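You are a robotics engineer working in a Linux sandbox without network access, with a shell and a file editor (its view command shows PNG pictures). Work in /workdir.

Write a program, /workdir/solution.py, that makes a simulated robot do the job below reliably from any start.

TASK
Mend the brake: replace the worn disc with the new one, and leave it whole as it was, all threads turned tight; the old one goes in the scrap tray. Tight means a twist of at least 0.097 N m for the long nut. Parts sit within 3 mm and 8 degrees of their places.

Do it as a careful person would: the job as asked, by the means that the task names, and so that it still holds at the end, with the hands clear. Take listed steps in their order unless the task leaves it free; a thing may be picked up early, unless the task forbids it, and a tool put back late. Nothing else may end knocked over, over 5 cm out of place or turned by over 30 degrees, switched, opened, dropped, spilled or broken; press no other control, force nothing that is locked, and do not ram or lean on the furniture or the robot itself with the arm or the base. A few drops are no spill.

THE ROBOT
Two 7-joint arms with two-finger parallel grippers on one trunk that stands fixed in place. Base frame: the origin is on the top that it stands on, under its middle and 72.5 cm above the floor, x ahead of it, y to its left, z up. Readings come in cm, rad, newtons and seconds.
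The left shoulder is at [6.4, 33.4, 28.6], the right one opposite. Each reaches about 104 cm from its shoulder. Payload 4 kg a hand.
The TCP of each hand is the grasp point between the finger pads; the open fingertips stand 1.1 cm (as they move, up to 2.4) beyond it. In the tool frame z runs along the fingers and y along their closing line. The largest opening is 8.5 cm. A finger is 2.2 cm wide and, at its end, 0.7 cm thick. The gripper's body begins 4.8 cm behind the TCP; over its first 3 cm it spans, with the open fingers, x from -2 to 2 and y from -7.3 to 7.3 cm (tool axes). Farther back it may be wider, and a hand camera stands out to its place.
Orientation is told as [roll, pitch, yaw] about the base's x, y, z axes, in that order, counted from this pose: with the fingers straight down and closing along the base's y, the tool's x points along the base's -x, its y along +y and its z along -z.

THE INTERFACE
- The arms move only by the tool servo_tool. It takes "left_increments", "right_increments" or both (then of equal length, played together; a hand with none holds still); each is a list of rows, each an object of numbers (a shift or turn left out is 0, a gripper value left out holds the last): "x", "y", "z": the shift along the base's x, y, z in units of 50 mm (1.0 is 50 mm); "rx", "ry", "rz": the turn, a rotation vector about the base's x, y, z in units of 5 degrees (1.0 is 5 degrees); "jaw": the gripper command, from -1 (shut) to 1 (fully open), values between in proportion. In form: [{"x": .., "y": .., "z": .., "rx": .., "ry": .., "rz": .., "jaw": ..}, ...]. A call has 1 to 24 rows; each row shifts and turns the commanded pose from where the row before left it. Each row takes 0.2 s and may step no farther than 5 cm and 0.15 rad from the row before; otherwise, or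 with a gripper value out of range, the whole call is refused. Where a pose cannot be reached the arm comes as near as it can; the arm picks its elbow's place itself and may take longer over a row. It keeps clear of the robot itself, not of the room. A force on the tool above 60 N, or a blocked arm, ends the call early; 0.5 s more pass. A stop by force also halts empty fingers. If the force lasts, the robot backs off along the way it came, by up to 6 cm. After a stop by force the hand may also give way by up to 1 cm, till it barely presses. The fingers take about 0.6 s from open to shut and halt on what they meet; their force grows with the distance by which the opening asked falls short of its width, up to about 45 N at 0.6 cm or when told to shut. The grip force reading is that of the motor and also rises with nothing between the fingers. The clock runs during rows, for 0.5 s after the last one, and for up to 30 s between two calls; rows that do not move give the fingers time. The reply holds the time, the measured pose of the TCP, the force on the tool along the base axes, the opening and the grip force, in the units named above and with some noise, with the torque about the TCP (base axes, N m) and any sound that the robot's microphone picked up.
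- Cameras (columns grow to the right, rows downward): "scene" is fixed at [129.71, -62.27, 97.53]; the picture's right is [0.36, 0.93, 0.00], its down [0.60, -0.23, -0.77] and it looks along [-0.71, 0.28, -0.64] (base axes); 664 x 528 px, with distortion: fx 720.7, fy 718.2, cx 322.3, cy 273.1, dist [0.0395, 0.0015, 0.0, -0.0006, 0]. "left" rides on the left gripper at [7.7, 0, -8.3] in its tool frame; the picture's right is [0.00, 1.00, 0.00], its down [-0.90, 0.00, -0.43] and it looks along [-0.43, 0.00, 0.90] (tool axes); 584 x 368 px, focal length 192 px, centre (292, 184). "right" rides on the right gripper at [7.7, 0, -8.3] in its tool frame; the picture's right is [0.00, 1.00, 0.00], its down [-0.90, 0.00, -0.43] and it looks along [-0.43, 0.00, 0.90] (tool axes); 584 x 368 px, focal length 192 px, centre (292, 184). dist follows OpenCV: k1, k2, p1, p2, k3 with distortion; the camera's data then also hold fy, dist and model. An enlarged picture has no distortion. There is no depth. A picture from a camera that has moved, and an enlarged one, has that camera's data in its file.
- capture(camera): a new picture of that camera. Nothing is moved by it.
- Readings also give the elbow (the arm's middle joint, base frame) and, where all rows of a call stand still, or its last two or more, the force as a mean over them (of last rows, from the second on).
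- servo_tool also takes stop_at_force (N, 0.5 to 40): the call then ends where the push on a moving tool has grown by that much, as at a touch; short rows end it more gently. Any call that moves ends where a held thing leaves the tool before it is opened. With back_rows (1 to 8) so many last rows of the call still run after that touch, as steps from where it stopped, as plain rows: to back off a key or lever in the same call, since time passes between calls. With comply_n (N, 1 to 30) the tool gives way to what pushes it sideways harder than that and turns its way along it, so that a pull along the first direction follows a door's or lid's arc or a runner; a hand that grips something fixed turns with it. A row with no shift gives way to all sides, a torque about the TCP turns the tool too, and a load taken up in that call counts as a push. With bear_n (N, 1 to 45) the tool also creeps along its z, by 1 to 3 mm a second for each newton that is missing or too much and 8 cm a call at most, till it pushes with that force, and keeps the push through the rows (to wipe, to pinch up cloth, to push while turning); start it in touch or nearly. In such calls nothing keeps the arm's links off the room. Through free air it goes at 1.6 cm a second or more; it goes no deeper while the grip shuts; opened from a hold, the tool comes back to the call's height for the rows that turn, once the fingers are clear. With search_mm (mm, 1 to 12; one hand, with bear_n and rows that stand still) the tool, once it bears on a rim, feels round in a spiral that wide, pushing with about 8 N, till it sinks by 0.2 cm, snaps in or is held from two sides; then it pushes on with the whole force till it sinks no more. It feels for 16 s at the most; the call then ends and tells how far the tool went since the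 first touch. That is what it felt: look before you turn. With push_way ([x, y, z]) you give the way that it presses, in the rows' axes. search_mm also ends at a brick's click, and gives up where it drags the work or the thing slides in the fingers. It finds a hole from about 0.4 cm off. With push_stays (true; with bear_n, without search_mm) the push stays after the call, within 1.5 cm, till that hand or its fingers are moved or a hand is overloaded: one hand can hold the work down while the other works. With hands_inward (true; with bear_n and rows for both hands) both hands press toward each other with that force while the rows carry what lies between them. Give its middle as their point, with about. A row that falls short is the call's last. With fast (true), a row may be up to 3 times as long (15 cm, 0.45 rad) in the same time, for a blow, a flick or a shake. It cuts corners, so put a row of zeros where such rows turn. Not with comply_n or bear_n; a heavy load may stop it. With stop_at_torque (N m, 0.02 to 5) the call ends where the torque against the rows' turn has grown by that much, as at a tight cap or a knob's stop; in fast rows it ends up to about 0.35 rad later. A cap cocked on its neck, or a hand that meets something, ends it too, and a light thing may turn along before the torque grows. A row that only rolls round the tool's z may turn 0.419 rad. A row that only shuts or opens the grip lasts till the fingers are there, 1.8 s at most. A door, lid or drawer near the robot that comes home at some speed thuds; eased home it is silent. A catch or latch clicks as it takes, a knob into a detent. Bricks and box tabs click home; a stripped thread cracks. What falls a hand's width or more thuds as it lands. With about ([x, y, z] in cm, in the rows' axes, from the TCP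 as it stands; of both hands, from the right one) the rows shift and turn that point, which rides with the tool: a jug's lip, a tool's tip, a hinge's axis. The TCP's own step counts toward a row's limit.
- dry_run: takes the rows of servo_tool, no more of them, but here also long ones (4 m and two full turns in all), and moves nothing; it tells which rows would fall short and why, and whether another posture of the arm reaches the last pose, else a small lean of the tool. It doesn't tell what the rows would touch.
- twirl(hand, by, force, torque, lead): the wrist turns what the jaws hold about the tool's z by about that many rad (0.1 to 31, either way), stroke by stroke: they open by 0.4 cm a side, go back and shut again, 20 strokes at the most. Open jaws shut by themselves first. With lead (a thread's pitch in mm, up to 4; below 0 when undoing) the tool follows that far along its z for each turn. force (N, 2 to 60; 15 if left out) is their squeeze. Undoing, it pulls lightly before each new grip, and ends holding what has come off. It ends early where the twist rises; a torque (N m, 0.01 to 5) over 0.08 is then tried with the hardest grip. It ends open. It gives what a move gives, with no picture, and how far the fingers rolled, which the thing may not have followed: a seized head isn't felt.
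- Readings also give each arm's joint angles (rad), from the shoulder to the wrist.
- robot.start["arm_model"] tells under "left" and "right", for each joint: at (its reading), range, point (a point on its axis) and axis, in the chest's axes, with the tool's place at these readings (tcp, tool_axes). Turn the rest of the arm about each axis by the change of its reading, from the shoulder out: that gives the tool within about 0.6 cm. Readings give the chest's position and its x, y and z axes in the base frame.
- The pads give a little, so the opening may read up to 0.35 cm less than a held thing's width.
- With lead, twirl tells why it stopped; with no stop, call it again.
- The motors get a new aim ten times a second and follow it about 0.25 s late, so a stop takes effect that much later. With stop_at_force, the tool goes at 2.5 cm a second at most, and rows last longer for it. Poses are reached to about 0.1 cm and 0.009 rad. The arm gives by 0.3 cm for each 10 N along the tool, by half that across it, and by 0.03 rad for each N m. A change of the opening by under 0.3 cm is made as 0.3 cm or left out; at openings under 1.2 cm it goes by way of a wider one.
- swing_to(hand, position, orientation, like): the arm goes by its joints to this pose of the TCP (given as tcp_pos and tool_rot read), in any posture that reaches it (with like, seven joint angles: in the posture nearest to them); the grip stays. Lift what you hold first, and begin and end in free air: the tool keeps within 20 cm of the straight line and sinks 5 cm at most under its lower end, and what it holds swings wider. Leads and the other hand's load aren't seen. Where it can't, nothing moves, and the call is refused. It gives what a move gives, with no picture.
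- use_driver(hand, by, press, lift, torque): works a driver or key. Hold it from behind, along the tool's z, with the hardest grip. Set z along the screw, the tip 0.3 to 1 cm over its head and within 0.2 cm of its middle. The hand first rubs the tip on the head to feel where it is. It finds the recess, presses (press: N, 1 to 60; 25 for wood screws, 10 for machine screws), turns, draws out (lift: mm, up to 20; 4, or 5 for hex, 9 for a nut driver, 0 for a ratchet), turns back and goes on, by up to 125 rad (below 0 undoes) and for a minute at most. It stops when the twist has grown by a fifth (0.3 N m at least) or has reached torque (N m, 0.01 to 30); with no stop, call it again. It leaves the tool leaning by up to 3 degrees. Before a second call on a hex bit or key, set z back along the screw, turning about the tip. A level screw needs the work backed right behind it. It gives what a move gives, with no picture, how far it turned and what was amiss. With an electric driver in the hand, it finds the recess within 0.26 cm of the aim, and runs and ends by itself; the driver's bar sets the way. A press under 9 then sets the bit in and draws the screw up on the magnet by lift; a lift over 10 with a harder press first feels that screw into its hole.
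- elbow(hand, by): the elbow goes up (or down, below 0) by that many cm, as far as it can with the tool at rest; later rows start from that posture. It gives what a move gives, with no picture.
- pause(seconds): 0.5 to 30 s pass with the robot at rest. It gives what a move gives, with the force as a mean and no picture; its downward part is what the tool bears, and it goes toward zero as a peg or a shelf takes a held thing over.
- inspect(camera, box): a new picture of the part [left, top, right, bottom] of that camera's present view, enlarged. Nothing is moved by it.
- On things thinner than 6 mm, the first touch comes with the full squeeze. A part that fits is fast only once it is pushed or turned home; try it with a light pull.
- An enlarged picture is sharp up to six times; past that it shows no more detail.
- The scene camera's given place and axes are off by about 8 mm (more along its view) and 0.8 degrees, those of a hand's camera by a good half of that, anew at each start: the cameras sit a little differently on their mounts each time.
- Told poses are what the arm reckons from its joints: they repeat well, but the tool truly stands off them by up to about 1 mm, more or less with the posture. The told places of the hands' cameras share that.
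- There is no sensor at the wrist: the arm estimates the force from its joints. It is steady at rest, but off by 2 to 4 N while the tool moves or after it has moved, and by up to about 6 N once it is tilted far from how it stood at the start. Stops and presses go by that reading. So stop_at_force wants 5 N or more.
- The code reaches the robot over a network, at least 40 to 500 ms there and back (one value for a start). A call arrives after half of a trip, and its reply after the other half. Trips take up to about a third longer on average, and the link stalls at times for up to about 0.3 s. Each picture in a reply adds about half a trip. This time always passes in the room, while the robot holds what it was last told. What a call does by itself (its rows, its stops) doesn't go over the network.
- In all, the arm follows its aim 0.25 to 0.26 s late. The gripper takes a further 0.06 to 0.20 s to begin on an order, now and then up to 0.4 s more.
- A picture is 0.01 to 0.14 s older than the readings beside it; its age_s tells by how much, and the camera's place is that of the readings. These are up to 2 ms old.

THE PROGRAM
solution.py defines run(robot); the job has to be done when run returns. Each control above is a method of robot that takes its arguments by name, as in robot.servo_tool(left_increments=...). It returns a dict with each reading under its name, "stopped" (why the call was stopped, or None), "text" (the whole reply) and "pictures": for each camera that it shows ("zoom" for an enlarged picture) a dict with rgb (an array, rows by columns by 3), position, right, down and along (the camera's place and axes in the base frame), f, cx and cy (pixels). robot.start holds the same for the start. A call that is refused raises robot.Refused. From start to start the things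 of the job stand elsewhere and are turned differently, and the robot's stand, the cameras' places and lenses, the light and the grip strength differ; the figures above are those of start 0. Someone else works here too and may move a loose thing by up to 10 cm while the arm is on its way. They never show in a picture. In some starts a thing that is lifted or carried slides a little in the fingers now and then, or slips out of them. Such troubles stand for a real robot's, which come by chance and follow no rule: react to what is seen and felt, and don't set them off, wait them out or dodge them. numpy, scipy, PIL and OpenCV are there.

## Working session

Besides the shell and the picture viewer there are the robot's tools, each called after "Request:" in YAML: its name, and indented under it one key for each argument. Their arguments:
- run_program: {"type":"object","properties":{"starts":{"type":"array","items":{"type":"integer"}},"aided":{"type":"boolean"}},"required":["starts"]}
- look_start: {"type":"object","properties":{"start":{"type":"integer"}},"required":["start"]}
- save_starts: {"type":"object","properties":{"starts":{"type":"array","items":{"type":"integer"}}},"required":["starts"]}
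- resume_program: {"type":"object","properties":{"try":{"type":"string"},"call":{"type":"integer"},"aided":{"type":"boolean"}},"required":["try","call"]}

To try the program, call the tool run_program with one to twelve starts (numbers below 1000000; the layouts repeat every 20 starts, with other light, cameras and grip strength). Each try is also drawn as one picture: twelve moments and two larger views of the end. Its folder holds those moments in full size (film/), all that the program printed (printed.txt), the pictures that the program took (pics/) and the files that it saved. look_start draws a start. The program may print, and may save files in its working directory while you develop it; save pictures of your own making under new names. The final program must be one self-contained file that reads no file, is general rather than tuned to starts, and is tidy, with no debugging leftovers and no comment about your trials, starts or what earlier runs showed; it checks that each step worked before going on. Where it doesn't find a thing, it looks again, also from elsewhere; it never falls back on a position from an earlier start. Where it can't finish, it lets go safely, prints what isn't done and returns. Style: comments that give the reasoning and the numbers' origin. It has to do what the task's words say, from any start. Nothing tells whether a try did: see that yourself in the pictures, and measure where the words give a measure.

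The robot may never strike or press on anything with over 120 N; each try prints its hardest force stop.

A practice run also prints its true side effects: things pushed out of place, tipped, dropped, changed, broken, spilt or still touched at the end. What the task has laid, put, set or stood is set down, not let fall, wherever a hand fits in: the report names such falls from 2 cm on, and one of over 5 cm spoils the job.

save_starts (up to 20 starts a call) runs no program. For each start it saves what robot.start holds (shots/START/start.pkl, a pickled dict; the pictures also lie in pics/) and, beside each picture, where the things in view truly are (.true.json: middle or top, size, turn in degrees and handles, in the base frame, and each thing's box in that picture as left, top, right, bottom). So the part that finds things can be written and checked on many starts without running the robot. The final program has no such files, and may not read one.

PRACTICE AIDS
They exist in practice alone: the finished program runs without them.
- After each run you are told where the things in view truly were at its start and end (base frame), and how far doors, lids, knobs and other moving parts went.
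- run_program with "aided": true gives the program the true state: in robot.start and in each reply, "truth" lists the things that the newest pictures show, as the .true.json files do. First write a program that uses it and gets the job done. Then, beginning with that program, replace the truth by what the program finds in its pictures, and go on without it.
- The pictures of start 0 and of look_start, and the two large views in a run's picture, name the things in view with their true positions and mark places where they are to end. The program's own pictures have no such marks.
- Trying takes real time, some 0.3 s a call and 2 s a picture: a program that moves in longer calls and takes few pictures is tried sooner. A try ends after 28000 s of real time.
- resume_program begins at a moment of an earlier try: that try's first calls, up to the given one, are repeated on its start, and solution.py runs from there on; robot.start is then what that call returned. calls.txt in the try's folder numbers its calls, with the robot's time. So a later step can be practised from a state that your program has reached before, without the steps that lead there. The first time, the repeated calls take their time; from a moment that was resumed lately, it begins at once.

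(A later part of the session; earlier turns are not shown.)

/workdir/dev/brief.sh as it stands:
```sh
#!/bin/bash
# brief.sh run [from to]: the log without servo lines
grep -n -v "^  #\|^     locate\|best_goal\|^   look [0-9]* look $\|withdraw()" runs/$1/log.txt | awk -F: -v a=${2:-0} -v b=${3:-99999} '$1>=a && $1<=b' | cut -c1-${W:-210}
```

Request:
run_program:
  starts: [500,503,505,511,515,517,509,512]
  aided: true

```text
start 500: the program ran to its end; ended at 1543 s after 277 calls; force stops 0; side effects: none; picture: runs/048_start500/film.png
truly, at the start (base frame, cm): new disc middle [20.6, -31.5, 1.1], turned -94.0 degrees; brake hood middle [35.0, -18.0, 14.0], turned 0.0 degrees; scrap tray top [65.0, -18.7, 0.4], turned -8.0 degrees; leaflet middle [38.6, 8.5, 13.3], turned 10.0 degrees; scrap tray middle [65.0, -18.7, 1.8], turned -8.0 degrees
truly, at the end (base frame, cm): brake hood middle [35.0, -18.0, 14.0], turned -2.0 degrees; worn disc middle [64.9, -18.7, 1.5], turned -22.0 degrees; scrap tray top [65.0, -18.7, 0.4], turned -8.0 degrees; leaflet middle [38.6, 8.5, 13.3], turned 10.0 degrees
Trying again: the hood slipped out of the fingers.
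Trying again: the hood slipped out of the fingers.
Trying again: the hood slipped out of the fingers.
Trying again: the long nut 2 slipped out of the fingers.
Trying again: the long nut 3 slipped out of the fingers.

start 503: the program ran to its end; ended at 1652 s after 282 calls; force stops 0; side effects: none; picture: runs/048_start503/film.png
truly, at the start (base frame, cm): new disc middle [25.8, -24.3, 1.1], turned -57.0 degrees; brake hood middle [45.0, -18.0, 14.0], turned 0.0 degrees; scrap tray top [63.5, -13.6, 0.4], turned 4.0 degrees; leaflet middle [27.9, 12.9, 13.3], turned 0.0 degrees; scrap tray middle [63.5, -13.6, 1.8], turned 4.0 degrees
truly, at the end (base frame, cm): new disc middle [45.0, -18.0, 11.6], turned -58.0 degrees; brake hood middle [45.0, -18.0, 14.0], turned 4.0 degrees; worn disc middle [63.6, -13.6, 1.5], turned 4.0 degrees; scrap tray top [63.5, -13.6, 0.4], turned 4.0 degrees; scrap tray middle [63.5, -13.6, 1.8], turned 4.0 degrees; leaflet middle [27.9, 12.9, 13.3], turned 0.0 degrees
Trying again: the hood slipped out of the fingers.
Trying again: the magnet slipped out of the fingers.
Trying again: the magnet slipped out of the fingers.

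start 505: the program ran to its end; ended at 1699 s after 345 calls; force stops 0; side effects: none; picture: runs/048_start505/film.png
truly, at the start (base frame, cm): new disc middle [34.4, -28.5, 1.1], turned 52.0 degrees; brake hood middle [55.0, -18.0, 14.0], turned 0.0 degrees; scrap tray top [88.9, -16.1, 0.4], turned 7.0 degrees; leaflet middle [60.1, 17.5, 13.3], turned 12.0 degrees
truly, at the end (base frame, cm): new disc middle [55.0, -18.0, 11.6], turned -1.0 degrees; brake hood middle [55.0, -18.0, 14.0], turned 1.0 degrees; worn disc middle [86.8, -16.4, 1.5], turned -23.0 degrees; scrap tray top [88.9, -16.0, 0.4], turned 7.0 degrees; leaflet middle [60.1, 17.5, 13.3], turned 12.0 degrees
Trying again: the hood slipped out of the fingers.
Trying again: the hood slipped out of the fingers.
Trying again: the hood slipped out of the fingers.
Trying again: the tray is out of reach with this hold.
Trying again: the long nut 3 is not where it was.

start 511: the program ran to its end; ended at 1205 s after 268 calls; force stops 0; side effects: none; picture: runs/048_start511/film.png
truly, at the start (base frame, cm): new disc middle [23.2, -33.9, 1.1], turned -131.0 degrees; brake hood middle [13.0, -15.0, 14.0], turned 90.0 degrees; scrap tray top [16.6, 12.6, 0.4], turned 96.0 degrees
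truly, at the end (base frame, cm): new disc middle [13.0, -15.0, 11.6], turned -149.0 degrees; brake magnet middle [12.4, -27.7, 2.0], turned 83.0 degrees; long nut middle [22.0, -27.0, 1.0], turned 30.0 degrees; long nut middle [25.3, -17.6, 0.7], turned 77.0 degrees; long nut middle [24.9, -23.1, 1.0], turned 58.0 degrees; brake hood middle [27.9, -2.0, 4.3], turned 105.0 degrees; worn disc middle [16.6, 12.6, 1.5], turned 81.0 degrees; scrap tray top [16.6, 12.6, 0.4], turned 96.0 degrees
Trying again: the long nut 1 slipped out of the fingers.
Trying again: the long nut 3 slipped out of the fingers.
Trying again: the worn disc slipped out of the fingers.
Trying again: the magnet slipped out of the fingers.
Trying again: the hand can't get there: out of reach.
Trying again: the hand can't get there: out of reach.
Trying again: the hand can't get there: out of reach.
Trying again: the hand can't get there: out of reach.
Trying again: the hand can't get there: out of reach.
Trying again: the hand can't get there: out of reach.
Trying again: the hand can't get there: out of reach.
Trying again: the hand can't get there: out of reach.
Trying again: the hand can't get there: out of reach.
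Trying again: the hand can't get there: out of reach.
Stopped: the hand can't get there: out of reach. Not done: fit the magnet; fit the long nut 1; fit the long nut 2; fit the long nut 3; fit the hood

start 515: the program ran to its end; ended at 1676 s after 299 calls; force stops 0; side effects: none; picture: runs/048_start515/film.png
truly, at the start (base frame, cm): new disc middle [25.9, -40.4, 1.1], turned -98.0 degrees; brake hood middle [18.0, -15.0, 14.0], turned 90.0 degrees
truly, at the end (base frame, cm): new disc middle [18.0, -15.0, 11.6], turned -151.0 degrees; brake magnet middle [17.0, -15.0, 13.3], turned 91.0 degrees; long nut middle [13.0, -15.0, 14.3], turned -111.0 degrees; long nut middle [20.5, -10.7, 14.3], turned -111.0 degrees; brake hood middle [18.0, -15.0, 14.0], turned 75.0 degrees; worn disc middle [19.5, 16.5, 1.5], turned 128.0 degrees; scrap tray top [19.3, 16.4, 0.4], turned 113.0 degrees; leaflet middle [-14.0, -27.9, 13.3], turned 99.0 degrees
Trying again: the hood slipped out of the fingers.
Trying again: the hood slipped out of the fingers.
Trying again: the magnet slipped out of the fingers.
Trying again: the hood slipped out of the fingers.

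start 517: the program ran to its end; ended at 1669 s after 297 calls; force stops 0; side effects: none; picture: runs/048_start517/film.png
truly, at the start (base frame, cm): new disc middle [27.0, -11.0, 1.1], turned 166.0 degrees; brake hood middle [18.0, 5.0, 14.0], turned 90.0 degrees; scrap tray top [22.0, 24.3, 0.4], turned 91.0 degrees; scrap tray middle [22.0, 24.3, 1.8], turned 91.0 degrees
truly, at the end (base frame, cm): new disc middle [18.0, 5.0, 11.6], turned -150.0 degrees; brake hood middle [18.0, 5.0, 14.0], turned 90.0 degrees; worn disc middle [22.1, 24.3, 1.5], turned 90.0 degrees; scrap tray top [22.0, 24.3, 0.4], turned 91.0 degrees; scrap tray middle [22.0, 24.3, 1.8], turned 91.0 degrees
Trying again: the magnet slipped out of the fingers.
Trying again: the new disc is not where it was.
Trying again: the hood slipped out of the fingers.

start 509: the program ran to its end; ended at 1728 s after 308 calls; force stops 0; side effects: none; picture: runs/048_start509/film.png
truly, at the start (base frame, cm): new disc middle [24.0, -14.0, 1.1], turned -177.0 degrees; brake hood middle [55.0, -18.0, 14.0], turned 0.0 degrees; scrap tray top [83.0, -20.4, 0.4], turned 38.0 degrees; leaflet middle [38.8, 16.0, 13.3], turned 11.0 degrees
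truly, at the end (base frame, cm): brake hood middle [55.0, -18.0, 14.0], turned 0.0 degrees; worn disc middle [83.0, -20.2, 1.5], turned -22.0 degrees; scrap tray top [83.0, -20.4, 0.4], turned 38.0 degrees; leaflet middle [38.8, 16.0, 13.3], turned 11.0 degrees
Trying again: the long nut 3 slipped out of the fingers.
Trying again: the long nut 1 slipped out of the fingers.
Trying again: the long nut 1 slipped out of the fingers.

start 512: the program ran to its end; ended at 1557 s after 253 calls; force stops 0; side effects: none; picture: runs/048_start512/film.png
truly, at the start (base frame, cm): new disc middle [24.1, -27.0, 1.1], turned -45.0 degrees; brake hood middle [45.0, -18.0, 14.0], turned 0.0 degrees; scrap tray top [74.5, -12.0, 0.4], turned -7.0 degrees; leaflet middle [33.7, 13.0, 13.3], turned -16.0 degrees
truly, at the end (base frame, cm): new disc middle [45.0, -18.0, 11.6], turned -120.0 degrees; brake hood middle [45.0, -18.0, 14.0], turned 0.0 degrees; worn disc middle [74.7, -11.9, 1.5], turned -7.0 degrees; scrap tray top [74.6, -12.0, 0.4], turned -7.0 degrees; leaflet middle [33.7, 13.0, 13.3], turned -16.0 degrees
Trying again: the magnet slipped out of the fingers.
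```

```bash
cd /workdir && ls && W=220 dev/brief.sh 048_start511 | tail -80
```

```text
build.sh
dev
lastrun.sh
off.sh
old
pics
runs
sheet.py
shots
solution.py
src
start0
summ.py
375: take_bearings(magnet) -> None [13.33,-27.79,0.02]@[-40.4,-0.3,0.1]
376: identify(magnet) -> True [ 13.4 -27.7   2. ] [13.33,-27.79,0.02]@[-40.4,-0.3,0.1] mounted False
377: hunt(magnet) -> None [13.33,-27.79,0.02]@[-40.4,-0.3,0.1]
382: identify(long nut 1) -> True [ 24.8 -22.8   1. ] [24.89,-23.05,0.0]@[-121.7,0.0,0.0] mounted False
383: hunt(long nut 1) -> None [24.89,-23.05,0.0]@[-121.7,0.0,0.0]
388: identify(long nut 2) -> True [ 21.9 -26.9   1. ] [21.97,-26.94,-0.0]@[-30.1,0.0,0.0] mounted False
389: hunt(long nut 2) -> None [21.97,-26.94,-0.0]@[-30.1,0.0,0.0]
390: recover() -> None 
391: take_off(magnet) -> None 
392: best_hold(magnet) -> ([13.33,-27.79,0.02]@[-40.4,-0.3,0.1],.,[0.0,0.15,5.18]@[-90.0,-15.0,0.0]) 
399: pick(magnet) -> True 
401:   look 72 check_grasp [('magnet', (12.4, -27.6, 3.4), 81.0, 4)]
402: check_grasp magnet 0.38/0.82 fit [-1.5,-0.15,-5.1]@[92.1,0.9,19.7] was [-1.18,0.0,-5.04]@[90.4,0.2,15.1] CHANGED [-1.5,-0.15,-5.1]@[92.1,0.9,19.7]
406: TROUBLE in put_on the hand can't get there: out of reach
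407:STATE recover 219
409:   look 73 check_grasp [('magnet', (12.4, -27.7, 9.1), 83.0, 5)]
410: check_grasp magnet 0.66/0.81 fit [-1.66,-0.03,-5.56]@[93.2,-0.8,20.2] was [-1.5,-0.15,-5.1]@[92.1,0.9,19.7] CHANGED [-1.66,-0.03,-5.56]@[93.2,-0.8,20.2]
414: TROUBLE in set_down the hand can't get there: out of reach
415: TROUBLE in park the hand can't get there: out of reach
416: TROUBLE in recover the hand can't get there: out of reach
417:STATE recover 223
419:   look 74 check_grasp 
420: check_grasp magnet 0.85/0.85 fit [-1.65,-0.02,-5.57]@[93.3,-0.8,20.2] was [-1.66,-0.03,-5.56]@[93.2,-0.8,20.2] 
424: TROUBLE in set_down the hand can't get there: out of reach
425: TROUBLE in park the hand can't get there: out of reach
426: TROUBLE in recover the hand can't get there: out of reach
427:STATE recover 227
429:   look 75 check_grasp 
430: check_grasp magnet 0.83/0.84 fit [-1.65,-0.03,-5.56]@[93.2,-0.8,20.3] was [-1.66,-0.03,-5.56]@[93.2,-0.8,20.2] 
434: TROUBLE in set_down the hand can't get there: out of reach
435: TROUBLE in park the hand can't get there: out of reach
436: TROUBLE in recover the hand can't get there: out of reach
437:STATE recover 231
439:   look 76 check_grasp 
440: check_grasp magnet 0.86/0.86 fit [-1.66,-0.03,-5.56]@[93.2,-0.8,20.3] was [-1.66,-0.03,-5.56]@[93.2,-0.8,20.2] 
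444: TROUBLE in set_down the hand can't get there: out of reach
445: TROUBLE in park the hand can't get there: out of reach
446: TROUBLE in recover the hand can't get there: out of reach
447:STATE recover 235
449:   look 77 check_grasp 
450: check_grasp magnet 0.85/0.85 fit [-1.65,-0.03,-5.56]@[93.2,-0.8,20.3] was [-1.66,-0.03,-5.56]@[93.2,-0.8,20.2] 
454: TROUBLE in set_down the hand can't get there: out of reach
455: TROUBLE in park the hand can't get there: out of reach
456: TROUBLE in recover the hand can't get there: out of reach
457:STATE recover 239
459:   look 78 check_grasp 
460: check_grasp magnet 0.84/0.84 fit [-1.65,-0.03,-5.56]@[93.2,-0.8,20.3] was [-1.66,-0.03,-5.56]@[93.2,-0.8,20.2] 
464: TROUBLE in set_down the hand can't get there: out of reach
465: TROUBLE in park the hand can't get there: out of reach
466: TROUBLE in recover the hand can't get there: out of reach
467:STATE recover 243
469:   look 79 check_grasp 
470: check_grasp magnet 0.81/0.82 fit [-1.65,-0.04,-5.55]@[93.1,-0.8,20.3] was [-1.66,-0.03,-5.56]@[93.2,-0.8,20.2] 
474: TROUBLE in set_down the hand can't get there: out of reach
475: TROUBLE in park the hand can't get there: out of reach
476: TROUBLE in recover the hand can't get there: out of reach
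477:STATE recover 247
479:   look 80 check_grasp 
480: check_grasp magnet 0.85/0.85 fit [-1.65,-0.03,-5.54]@[93.2,-0.8,20.3] was [-1.66,-0.03,-5.56]@[93.2,-0.8,20.2] 
484: TROUBLE in set_down the hand can't get there: out of reach
485: TROUBLE in park the hand can't get there: out of reach
486: TROUBLE in recover the hand can't get there: out of reach
487:STATE recover 251
489:   look 81 check_grasp 
490: check_grasp magnet 0.85/0.85 fit [-1.65,-0.03,-5.55]@[93.2,-0.8,20.3] was [-1.66,-0.03,-5.56]@[93.2,-0.8,20.2] 
494: TROUBLE in set_down the hand can't get there: out of reach
495: TROUBLE in park the hand can't get there: out of reach
496: TROUBLE in recover the hand can't get there: out of reach
497:STATE recover 255
499:   look 82 check_grasp 
500: check_grasp magnet 0.81/0.83 fit [-1.65,-0.04,-5.54]@[93.1,-0.8,20.3] was [-1.66,-0.03,-5.56]@[93.2,-0.8,20.2] 
504: TROUBLE in set_down the hand can't get there: out of reach
505: TROUBLE in park the hand can't get there: out of reach
506: TROUBLE in recover the hand can't get there: out of reach
507:STATE finish 259
509:   look 83 check_grasp 
510: check_grasp magnet 0.87/0.87 fit [-1.65,-0.03,-5.56]@[93.2,-0.8,20.3] was [-1.66,-0.03,-5.56]@[93.2,-0.8,20.2] 
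514: TROUBLE in set_down the hand can't get there: out of reach
515: TROUBLE in park the hand can't get there: out of reach
522:cpu 167.244039353
```

```bash
cd /workdir && python3 dev/verdict.py 048; cat build.sh; wc -l src/*.py
```

```text
048_start500 disc 0.0/-1 | magnet 0.1/-1 | hood 0.0/-2 | nuts 0.1 0.1 0.1 | worn 0.1 z1.5 | tight 3+0 search 0 rock 0 changed 1 
      the hood slipped out of the fingers. the hood slipped out of the fingers. the hood slipped out of the fingers. the long nut 2 slipped out of the fingers. the long nut 3 slipped out of the fingers.
048_start503 disc 0.0/2 | magnet 0.1/0 | hood 0.0/4 | nuts 0.1 0.1 0.1 | worn 0.1 z1.5 | tight 3+0 search 0 rock 0 changed 1 
      the hood slipped out of the fingers. the magnet slipped out of the fingers. the magnet slipped out of the fingers.
048_start505 disc 0.0/-1 | magnet 0.1/0 | hood 0.0/1 | nuts 0.1 0.1 0.1 | worn 2.1 z1.5 | tight 3+0 search 1 rock 0 changed 3 
      the hood slipped out of the fingers. the hood slipped out of the fingers. the hood slipped out of the fingers. the tray is out of reach with this hold. the long nut 3 is not where it was.
048_start509 disc 0.0/2 | magnet 0.0/1 | hood 0.0/0 | nuts 0.1 0.1 0.1 | worn 0.2 z1.5 | tight 3+0 search 0 rock 0 changed 0 
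      the long nut 3 slipped out of the fingers. the long nut 1 slipped out of the fingers. the long nut 1 slipped out of the fingers.
048_start511 disc 0.0/1 | magnet 13.4/-7 BAD | hood 22.0/15 BAD | nuts 16.8 16.9 16.8 | worn 0.0 z1.5 | tight 0+0 search 0 rock 0 changed 4 
      the long nut 1 slipped out of the fingers. the long nut 3 slipped out of the fingers. the worn disc slipped out of the fingers. the magnet slipped out of the fingers. the hand can't get there: out of reach. the hand can't get there: out of reach. the hand can't get there: out of reach. the hand can't get there: out of reach. the hand can't get there: out of reach. the hand can't get there: out of 
048_start512 disc 0.0/0 | magnet 0.0/0 | hood 0.0/0 | nuts 0.1 0.1 0.1 | worn 0.1 z1.5 | tight 3+0 search 0 rock 0 changed 1 
      the magnet slipped out of the fingers.
048_start515 disc 0.0/-1 | magnet 0.0/1 | hood 0.0/-15 BAD | nuts 16.2 19.1 17.9 | worn 0.2 z1.5 | tight 3+0 search 0 rock 0 changed 3 
      the hood slipped out of the fingers. the hood slipped out of the fingers. the magnet slipped out of the fingers. the hood slipped out of the fingers.
048_start517 disc 0.0/0 | magnet 0.1/0 | hood 0.0/0 | nuts 0.1 0.1 0.1 | worn 0.1 z1.5 | tight 3+0 search 0 rock 0 changed 0 
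      the magnet slipped out of the fingers. the new disc is not where it was. the hood slipped out of the fingers.
#!/bin/bash
# build.sh [dev]: joins the modules into solution.py
cd /workdir
if [ "$1" = dev ]; then cat src/*.py dev/hooks.py $2 > solution.py; else cat src/*.py > solution.py; fi
python3 -m py_compile solution.py && rm -rf __pycache__; wc -l solution.py; date
   101 src/a_head.py
   281 src/b_parts.py
   410 src/c_vision.py
   226 src/d_arm.py
   421 src/e_bench.py
   663 src/f_job.py
  2102 total
```

```bash
cd /workdir && cat src/a_head.py src/d_arm.py
```

```text
"""Mend the motor brake: swap the worn disc for the new one and close the brake again.

The order follows the leaflet, first backwards and then forwards: hood, three long nuts,
magnet, disc. One arm does the work. Its hand camera is calibrated on the hood, and every
part is then found by fitting its known edges to enlarged pictures: before it is taken, in
the fingers, and once more after it is put in place.

Units are cm, rad, N and N m. A part's frame has its origin in the middle of its underside.
"""
import re
from contextlib import suppress
from functools import partial
from itertools import islice

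import cv2
import numpy as np
from scipy import ndimage
from scipy.spatial.transform import Rotation

UP = np.array([0.0, 0.0, 1.0])
SIXTH = np.pi / 3


class Trouble(Exception):
    """A step could not be done; the text says why."""


class Impasse(Trouble):
    """Trouble that another attempt won't cure."""


# ---------------------------------------------------------------- poses

def wrap(angle, period=2 * np.pi):
    return (angle + period / 2) % period - period / 2


def flat(vector):
    """Length of a vector's level part."""
    return float(np.hypot(vector[0], vector[1]))


def heading(angle):
    return np.array([np.cos(angle), np.sin(angle), 0.0])


def pose(position, yaw=0.0, pitch=0.0, roll=0.0):
    """A 4 x 4 pose. For a hand, the angles count from 'fingers down', as its readings do:
    the camera then lies toward -x of this frame, and the fingers close along its y."""
    matrix = np.eye(4)
    matrix[:3, :3] = Rotation.from_euler("xyz", [roll, pitch, yaw]).as_matrix()
    matrix[:3, 3] = position
    return matrix


def nudge(six):
    """The pose of a small shift and rotation vector."""
    matrix = np.eye(4)
    matrix[:3, :3] = Rotation.from_rotvec(six[3:]).as_matrix()
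    matrix[:3, 3] = six[:3]
    return matrix


def shifted(matrix, by):
    return pose(by) @ matrix


def at_height(matrix, z):
    return shifted(matrix, UP * (z - matrix[2, 3]))


def carried(matrix, points):
    """Points of a frame, seen from outside it. A stack of poses gives a stack of results."""
    moved = np.asarray(points, float) @ np.swapaxes(matrix[..., :3, :3], -1, -2)
    return moved + (matrix[..., None, :3, 3] if matrix.ndim > 2 else matrix[:3, 3])


def turned(matrix, angle):
    """A pose turned about its own z."""
    return matrix @ pose((0, 0, 0), angle)


def place_of(matrix):
    return matrix[..., :3, 3].copy()


def yaw_of(matrix):
    """Read from the y axis, which stays level when a hand pitches."""
    return float(np.arctan2(-matrix[0, 1], matrix[1, 1]))


def apart(first, second):
    """The distance and the angle between two poses."""
    rest = np.linalg.inv(first) @ second
    return np.linalg.norm(rest[:3, 3]), Rotation.from_matrix(rest[:3, :3]).magnitude()


def lean_of(matrix):
    return np.arccos(np.clip(matrix[..., 2, 2], -1, 1))


# ---------------------------------------------------------------- the arms

UPPER_ARM, FOREARM, WRIST_TO_TCP = 42.08, 31.44, 30.95      # from the robot's arm_model
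# The hand camera in the hand's frame (see pose): columns are right, down, along, place.
CAMERA = np.array([[0, 0.902, 0.431, -7.7], [1, 0, 0, 0], [0, 0.431, -0.902, 8.3], [0, 0, 0, 1]])
HIGH = 38.0             # TCP height for overviews and swings: 10 cm over the leaflet
TOUCH = 6.0             # N; the force reading drifts by up to 4 N in motion
OUT_OF_REACH = "out of reach"


def jaw_row(opening):
    return {"jaw": float(np.clip(2 * opening / MAX_OPENING - 1, -1, 1))}


def step_row(start, end):
    """The servo row from one pose to the next, in its units of 5 cm and 5 degrees."""
    turn = Rotation.from_matrix(end[:3, :3] @ start[:3, :3].T).as_rotvec(degrees=True)
    values = np.r_[end[:3, 3] - start[:3, 3], turn] / 5
    return dict(zip(("x", "y", "z", "rx", "ry", "rz"), map(float, values)))


class Arm:
    """One arm. aim is the pose it was last told, from which the next rows count."""

    def __init__(self, robot, side):
        self.robot, self.side = robot, side
        model = robot.start["arm_model"][side]
        # The shoulder lies on the first joint's axis, at the second joint's height.
        self.shoulder = (np.array([*model["point"][0][:2], model["point"][1][2]])
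                         + robot.start["chest position"])
        self.sign = np.sign(model["axis"][0][2])        # the arms' odd joints are mirrored
        self.mount = np.zeros(6)
        # The held part, the lie that it was taken from, the grip, and its pose in the hand's frame.
        self.holding = self.lie = self.grip = self.grasp = None
        self.picture_size = robot.start["pictures"][side]["rgb"].shape[1::-1]
        self.focal = robot.start["pictures"][side]["f"]
        self.reply = robot.start
        self.aim = self.pose

    def read(self, name):
        return self.reply[f"{self.side}_{name}"]

    @property
    def pose(self):
        return pose(self.read("tcp_pos"), *self.read("tool_rot")[::-1])

    @property
    def z(self):
        return self.read("tcp_pos")[2]

    # Postures

    def bearing(self, point):
        return float(np.arctan2(point[1] - self.shoulder[1], point[0] - self.shoulder[0]))

    def easy_yaw(self, point):
        """The hand's yaw over a point at which the last joint is in the middle of its range."""
        return self.bearing(point) + np.pi

    def postures(self, hands):
        """Joint angles for a hand pose, or a stack of them, with the elbow straight up; and
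        whether each pose is in reach with 0.1 rad or more left to every joint's stop."""
        out = place_of(hands) + WRIST_TO_TCP * hands[..., :3, 2] - self.shoulder
        bend = np.arccos(np.clip(((out ** 2).sum(-1) - UPPER_ARM ** 2 - FOREARM ** 2)
                                 / (2 * UPPER_ARM * FOREARM), -1, 1))
        swing = np.arctan2(out[..., 1], out[..., 0])
        lift = (np.arctan2(np.hypot(out[..., 0], out[..., 1]), out[..., 2])
                - np.arctan2(FOREARM * np.sin(bend), UPPER_ARM + FOREARM * np.cos(bend)))
        forearm = Rotation.from_euler("ZY", np.stack([swing, lift + bend], -1).reshape(-1, 2))
        # With all joints at 0 the hand points straight up, its frame rolled by half a turn.
        rest = (forearm.inv().as_matrix().reshape(*swing.shape, 3, 3) @ hands[..., :3, :3]
                * [1, -1, -1])
        twist = np.arctan2(rest[..., 1, 2], rest[..., 0, 2])
        nod = np.arccos(np.clip(rest[..., 2, 2], -1, 1))
        spin = np.arctan2(rest[..., 2, 1], -rest[..., 2, 0])
        # A hand that points away from the shoulder gets there by nodding backwards.
        back = abs(twist) > 2.0
        twist, nod, spin = wrap(twist + np.pi * back), np.where(back, -nod, nod), wrap(spin + np.pi * back)
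        # The arm is also kept off the stretched elbow, where it moves badly.
        in_reach = (bend > 0.45) & (bend < 2.4) & (abs(swing) < 2.2) & (abs(nod) < 1.92) & (abs(spin) < 2.95)
        return np.stack([swing * self.sign, lift, 0 * lift, bend, -twist * self.sign, nod,
                         -spin * self.sign], -1), in_reach

    # Moving

    def call(self, control, **arguments):
        try:
            self.reply = getattr(self.robot, control)(**arguments)
        except self.robot.Refused as refusal:
            self.aim = self.pose
            raise Trouble(f"the robot refused a move: {refusal}") from refusal
        # The pads give, so the opening may read up to 0.35 cm under a held part's width.
        if self.holding and ("left the tool" in (self.reply["stopped"] or "")
                             or self.read("opening") < 0.8 * self.grip.width - 0.35):
            part = self.release()
            part.lose()
            raise Trouble(f"the {part.name} slipped out of the fingers")
        return self.reply

    def release(self):
        """Note that the held part is on its own from here on."""
        part, self.holding = self.holding, None
        part.pose, self.aim = self.pose @ self.grasp, self.pose
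        return part

    def play(self, rows, **options):
        """Run rows, 24 to a call. Gives why they ended early, or None."""
        for first in range(0, len(rows), 24):
            reply = self.call("servo_tool", **{f"{self.side}_increments": rows[first:first + 24]},
                              **options)
            if reply["stopped"] or OUT_OF_REACH in reply["text"]:
                self.aim = self.pose
                return reply["stopped"] or OUT_OF_REACH
        return None

    def path(self, goal, step):
        """Poses on the way to a goal. Distance and bearing from the shoulder change evenly,
        and so does the last joint's angle: the way then never crosses the unreachable zone
        at the shoulder or that joint's end stop. It starts and ends gently."""
        def coordinates(hand, spin_near):
            place = place_of(hand)
            roll, pitch, yaw = Rotation.from_matrix(hand[:3, :3]).as_euler("xyz")
            spin = spin_near + wrap(yaw - self.easy_yaw(place) - spin_near)
            return np.array([flat(place - self.shoulder), self.bearing(place), place[2],
                             spin, pitch, roll])

        def hand_at(values):
            place = self.shoulder * [1, 1, 0] + heading(values[1]) * values[0] + UP * values[2]
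            return pose(place, values[3] + values[1] + np.pi, values[4], values[5])

        # Twirling may leave the hand more than half a turn from its easy yaw.
        start = coordinates(self.aim, self.read("joint angles")[6] * self.sign)
        end = coordinates(goal, 0.0 if apart(self.aim, goal)[1] > 0.1 else start[3])
        change = abs(end - start)
        length = np.linalg.norm([change[0], change[1] * max(start[0], end[0]), change[2]])
        turn = np.linalg.norm([change[1] + change[3], change[4], change[5]])
        count = int(np.ceil(max(length / step, turn / 0.135, 0.1)))     # 0.15 rad a row at most
        speeds = np.r_[0.4, np.ones(count), 0.4] if count > 2 else np.ones(count)
        return [hand_at(start + share * (end - start))
                for share in np.cumsum(speeds) / speeds.sum()]

    def trace(self, poses, opening=None, **options):
        rows = [step_row(start, end) for start, end in zip([self.aim] + poses, poses)]
        if opening is not None:
            rows[0].update(jaw_row(opening))
        self.aim = poses[-1]
        return self.play(rows, **options)

    def go(self, goal, step=3.0, opening=None, exact=False):
        """Move through free air, and check that the hand got there."""
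        for attempt in range(3):
            why = self.trace(self.path(goal, step), opening)
            distance, angle = apart(goal, self.pose)
            # Poses are reached to 0.1 cm and 0.009 rad; more is an offset left in the aim.
            if distance < (0.1 if exact else 0.2) and angle < (0.01 if exact else 0.02):
                return
            self.aim = self.pose
            if np.linalg.norm(self.read("ft_force")) > 2 * TOUCH:
                raise Trouble(f"the {self.side} hand is held up")
        if distance > 0.3 or angle > 0.03:
            raise Trouble(f"the {self.side} hand stopped {distance:.1f} cm short: {why}")

    def rise(self, z, step=3.0):
        """Go straight up to a height, or as far as the arm reaches."""
        if self.aim[2, 3] < z:
            self.trace(self.path(at_height(self.aim, z), step))

    def swing(self, goal):
        """Go to a pose high in free air by the joints, ending with the elbow straight up.
        Servo rows keep whatever posture the arm has, which may run into a joint's stop."""
        joints, in_reach = self.postures(goal)
        if not in_reach:
            return False
        try:
            self.call("swing_to", hand=self.side, position=place_of(goal).tolist(),
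                      orientation=Rotation.from_matrix(goal[:3, :3]).as_euler("xyz").tolist(),
                      like=joints.tolist())
        except Trouble:
            return False
        self.aim = self.pose
        return apart(goal, self.pose)[0] < 1.0

    def stand_by(self, bearing):
        """Wait high up at a bearing from the shoulder, with the elbow over the hand."""
        goal = pose(self.shoulder * [1, 1, 0] + heading(bearing) * 40 + UP * (HIGH + 8), bearing + np.pi)
        self.rise(HIGH)
        if not self.swing(goal):
            self.go(goal)

    def jaw(self, opening):
        self.play([jaw_row(opening)])
        return self.read("opening")

    def lower(self, goal, force=TOUCH, step=0.25):
        """Go on toward a goal until something is touched; tells whether it was. A stop
        counts only if a second try gets no farther, since the force reading drifts."""
        for attempt in range(5):
            before = place_of(self.pose)
            if not self.trace(self.path(goal, step), stop_at_force=force):
                return False
            if attempt and np.linalg.norm(place_of(self.pose) - before) < 0.12:
                break
        return True

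    def press(self, rows, **options):
        """Run rows while the tool bears down."""
        self.play(rows, push_way=[0, 0, -1], **options)
        self.aim = self.pose

    # Looking

    def look(self, point=None, half=None):
        """The hand camera's whole view, or the part that shows half (cm) around a point."""
        if point is None:
            picture = self.robot.capture(camera=self.side)["pictures"][self.side]
        else:
            local = carried(np.linalg.inv(self.pose @ CAMERA @ nudge(self.mount)), point)
            size, depth = np.array(self.picture_size), max(local[2], 1.0)
            # Enlarging by more than six times adds no detail.
            halves = size / 2 * np.clip(2 * self.focal * half / depth / size[1], 1 / 6, 1)
            middle = np.clip(size / 2 + self.focal * local[:2] / depth, halves, size - halves)
            box = np.rint(np.r_[middle - halves, middle + halves]).astype(int).tolist()
            picture = self.robot.inspect(camera=self.side, box=box)["pictures"]["zoom"]
        return View(picture, self.mount, self.pose, self.read("opening"))
```

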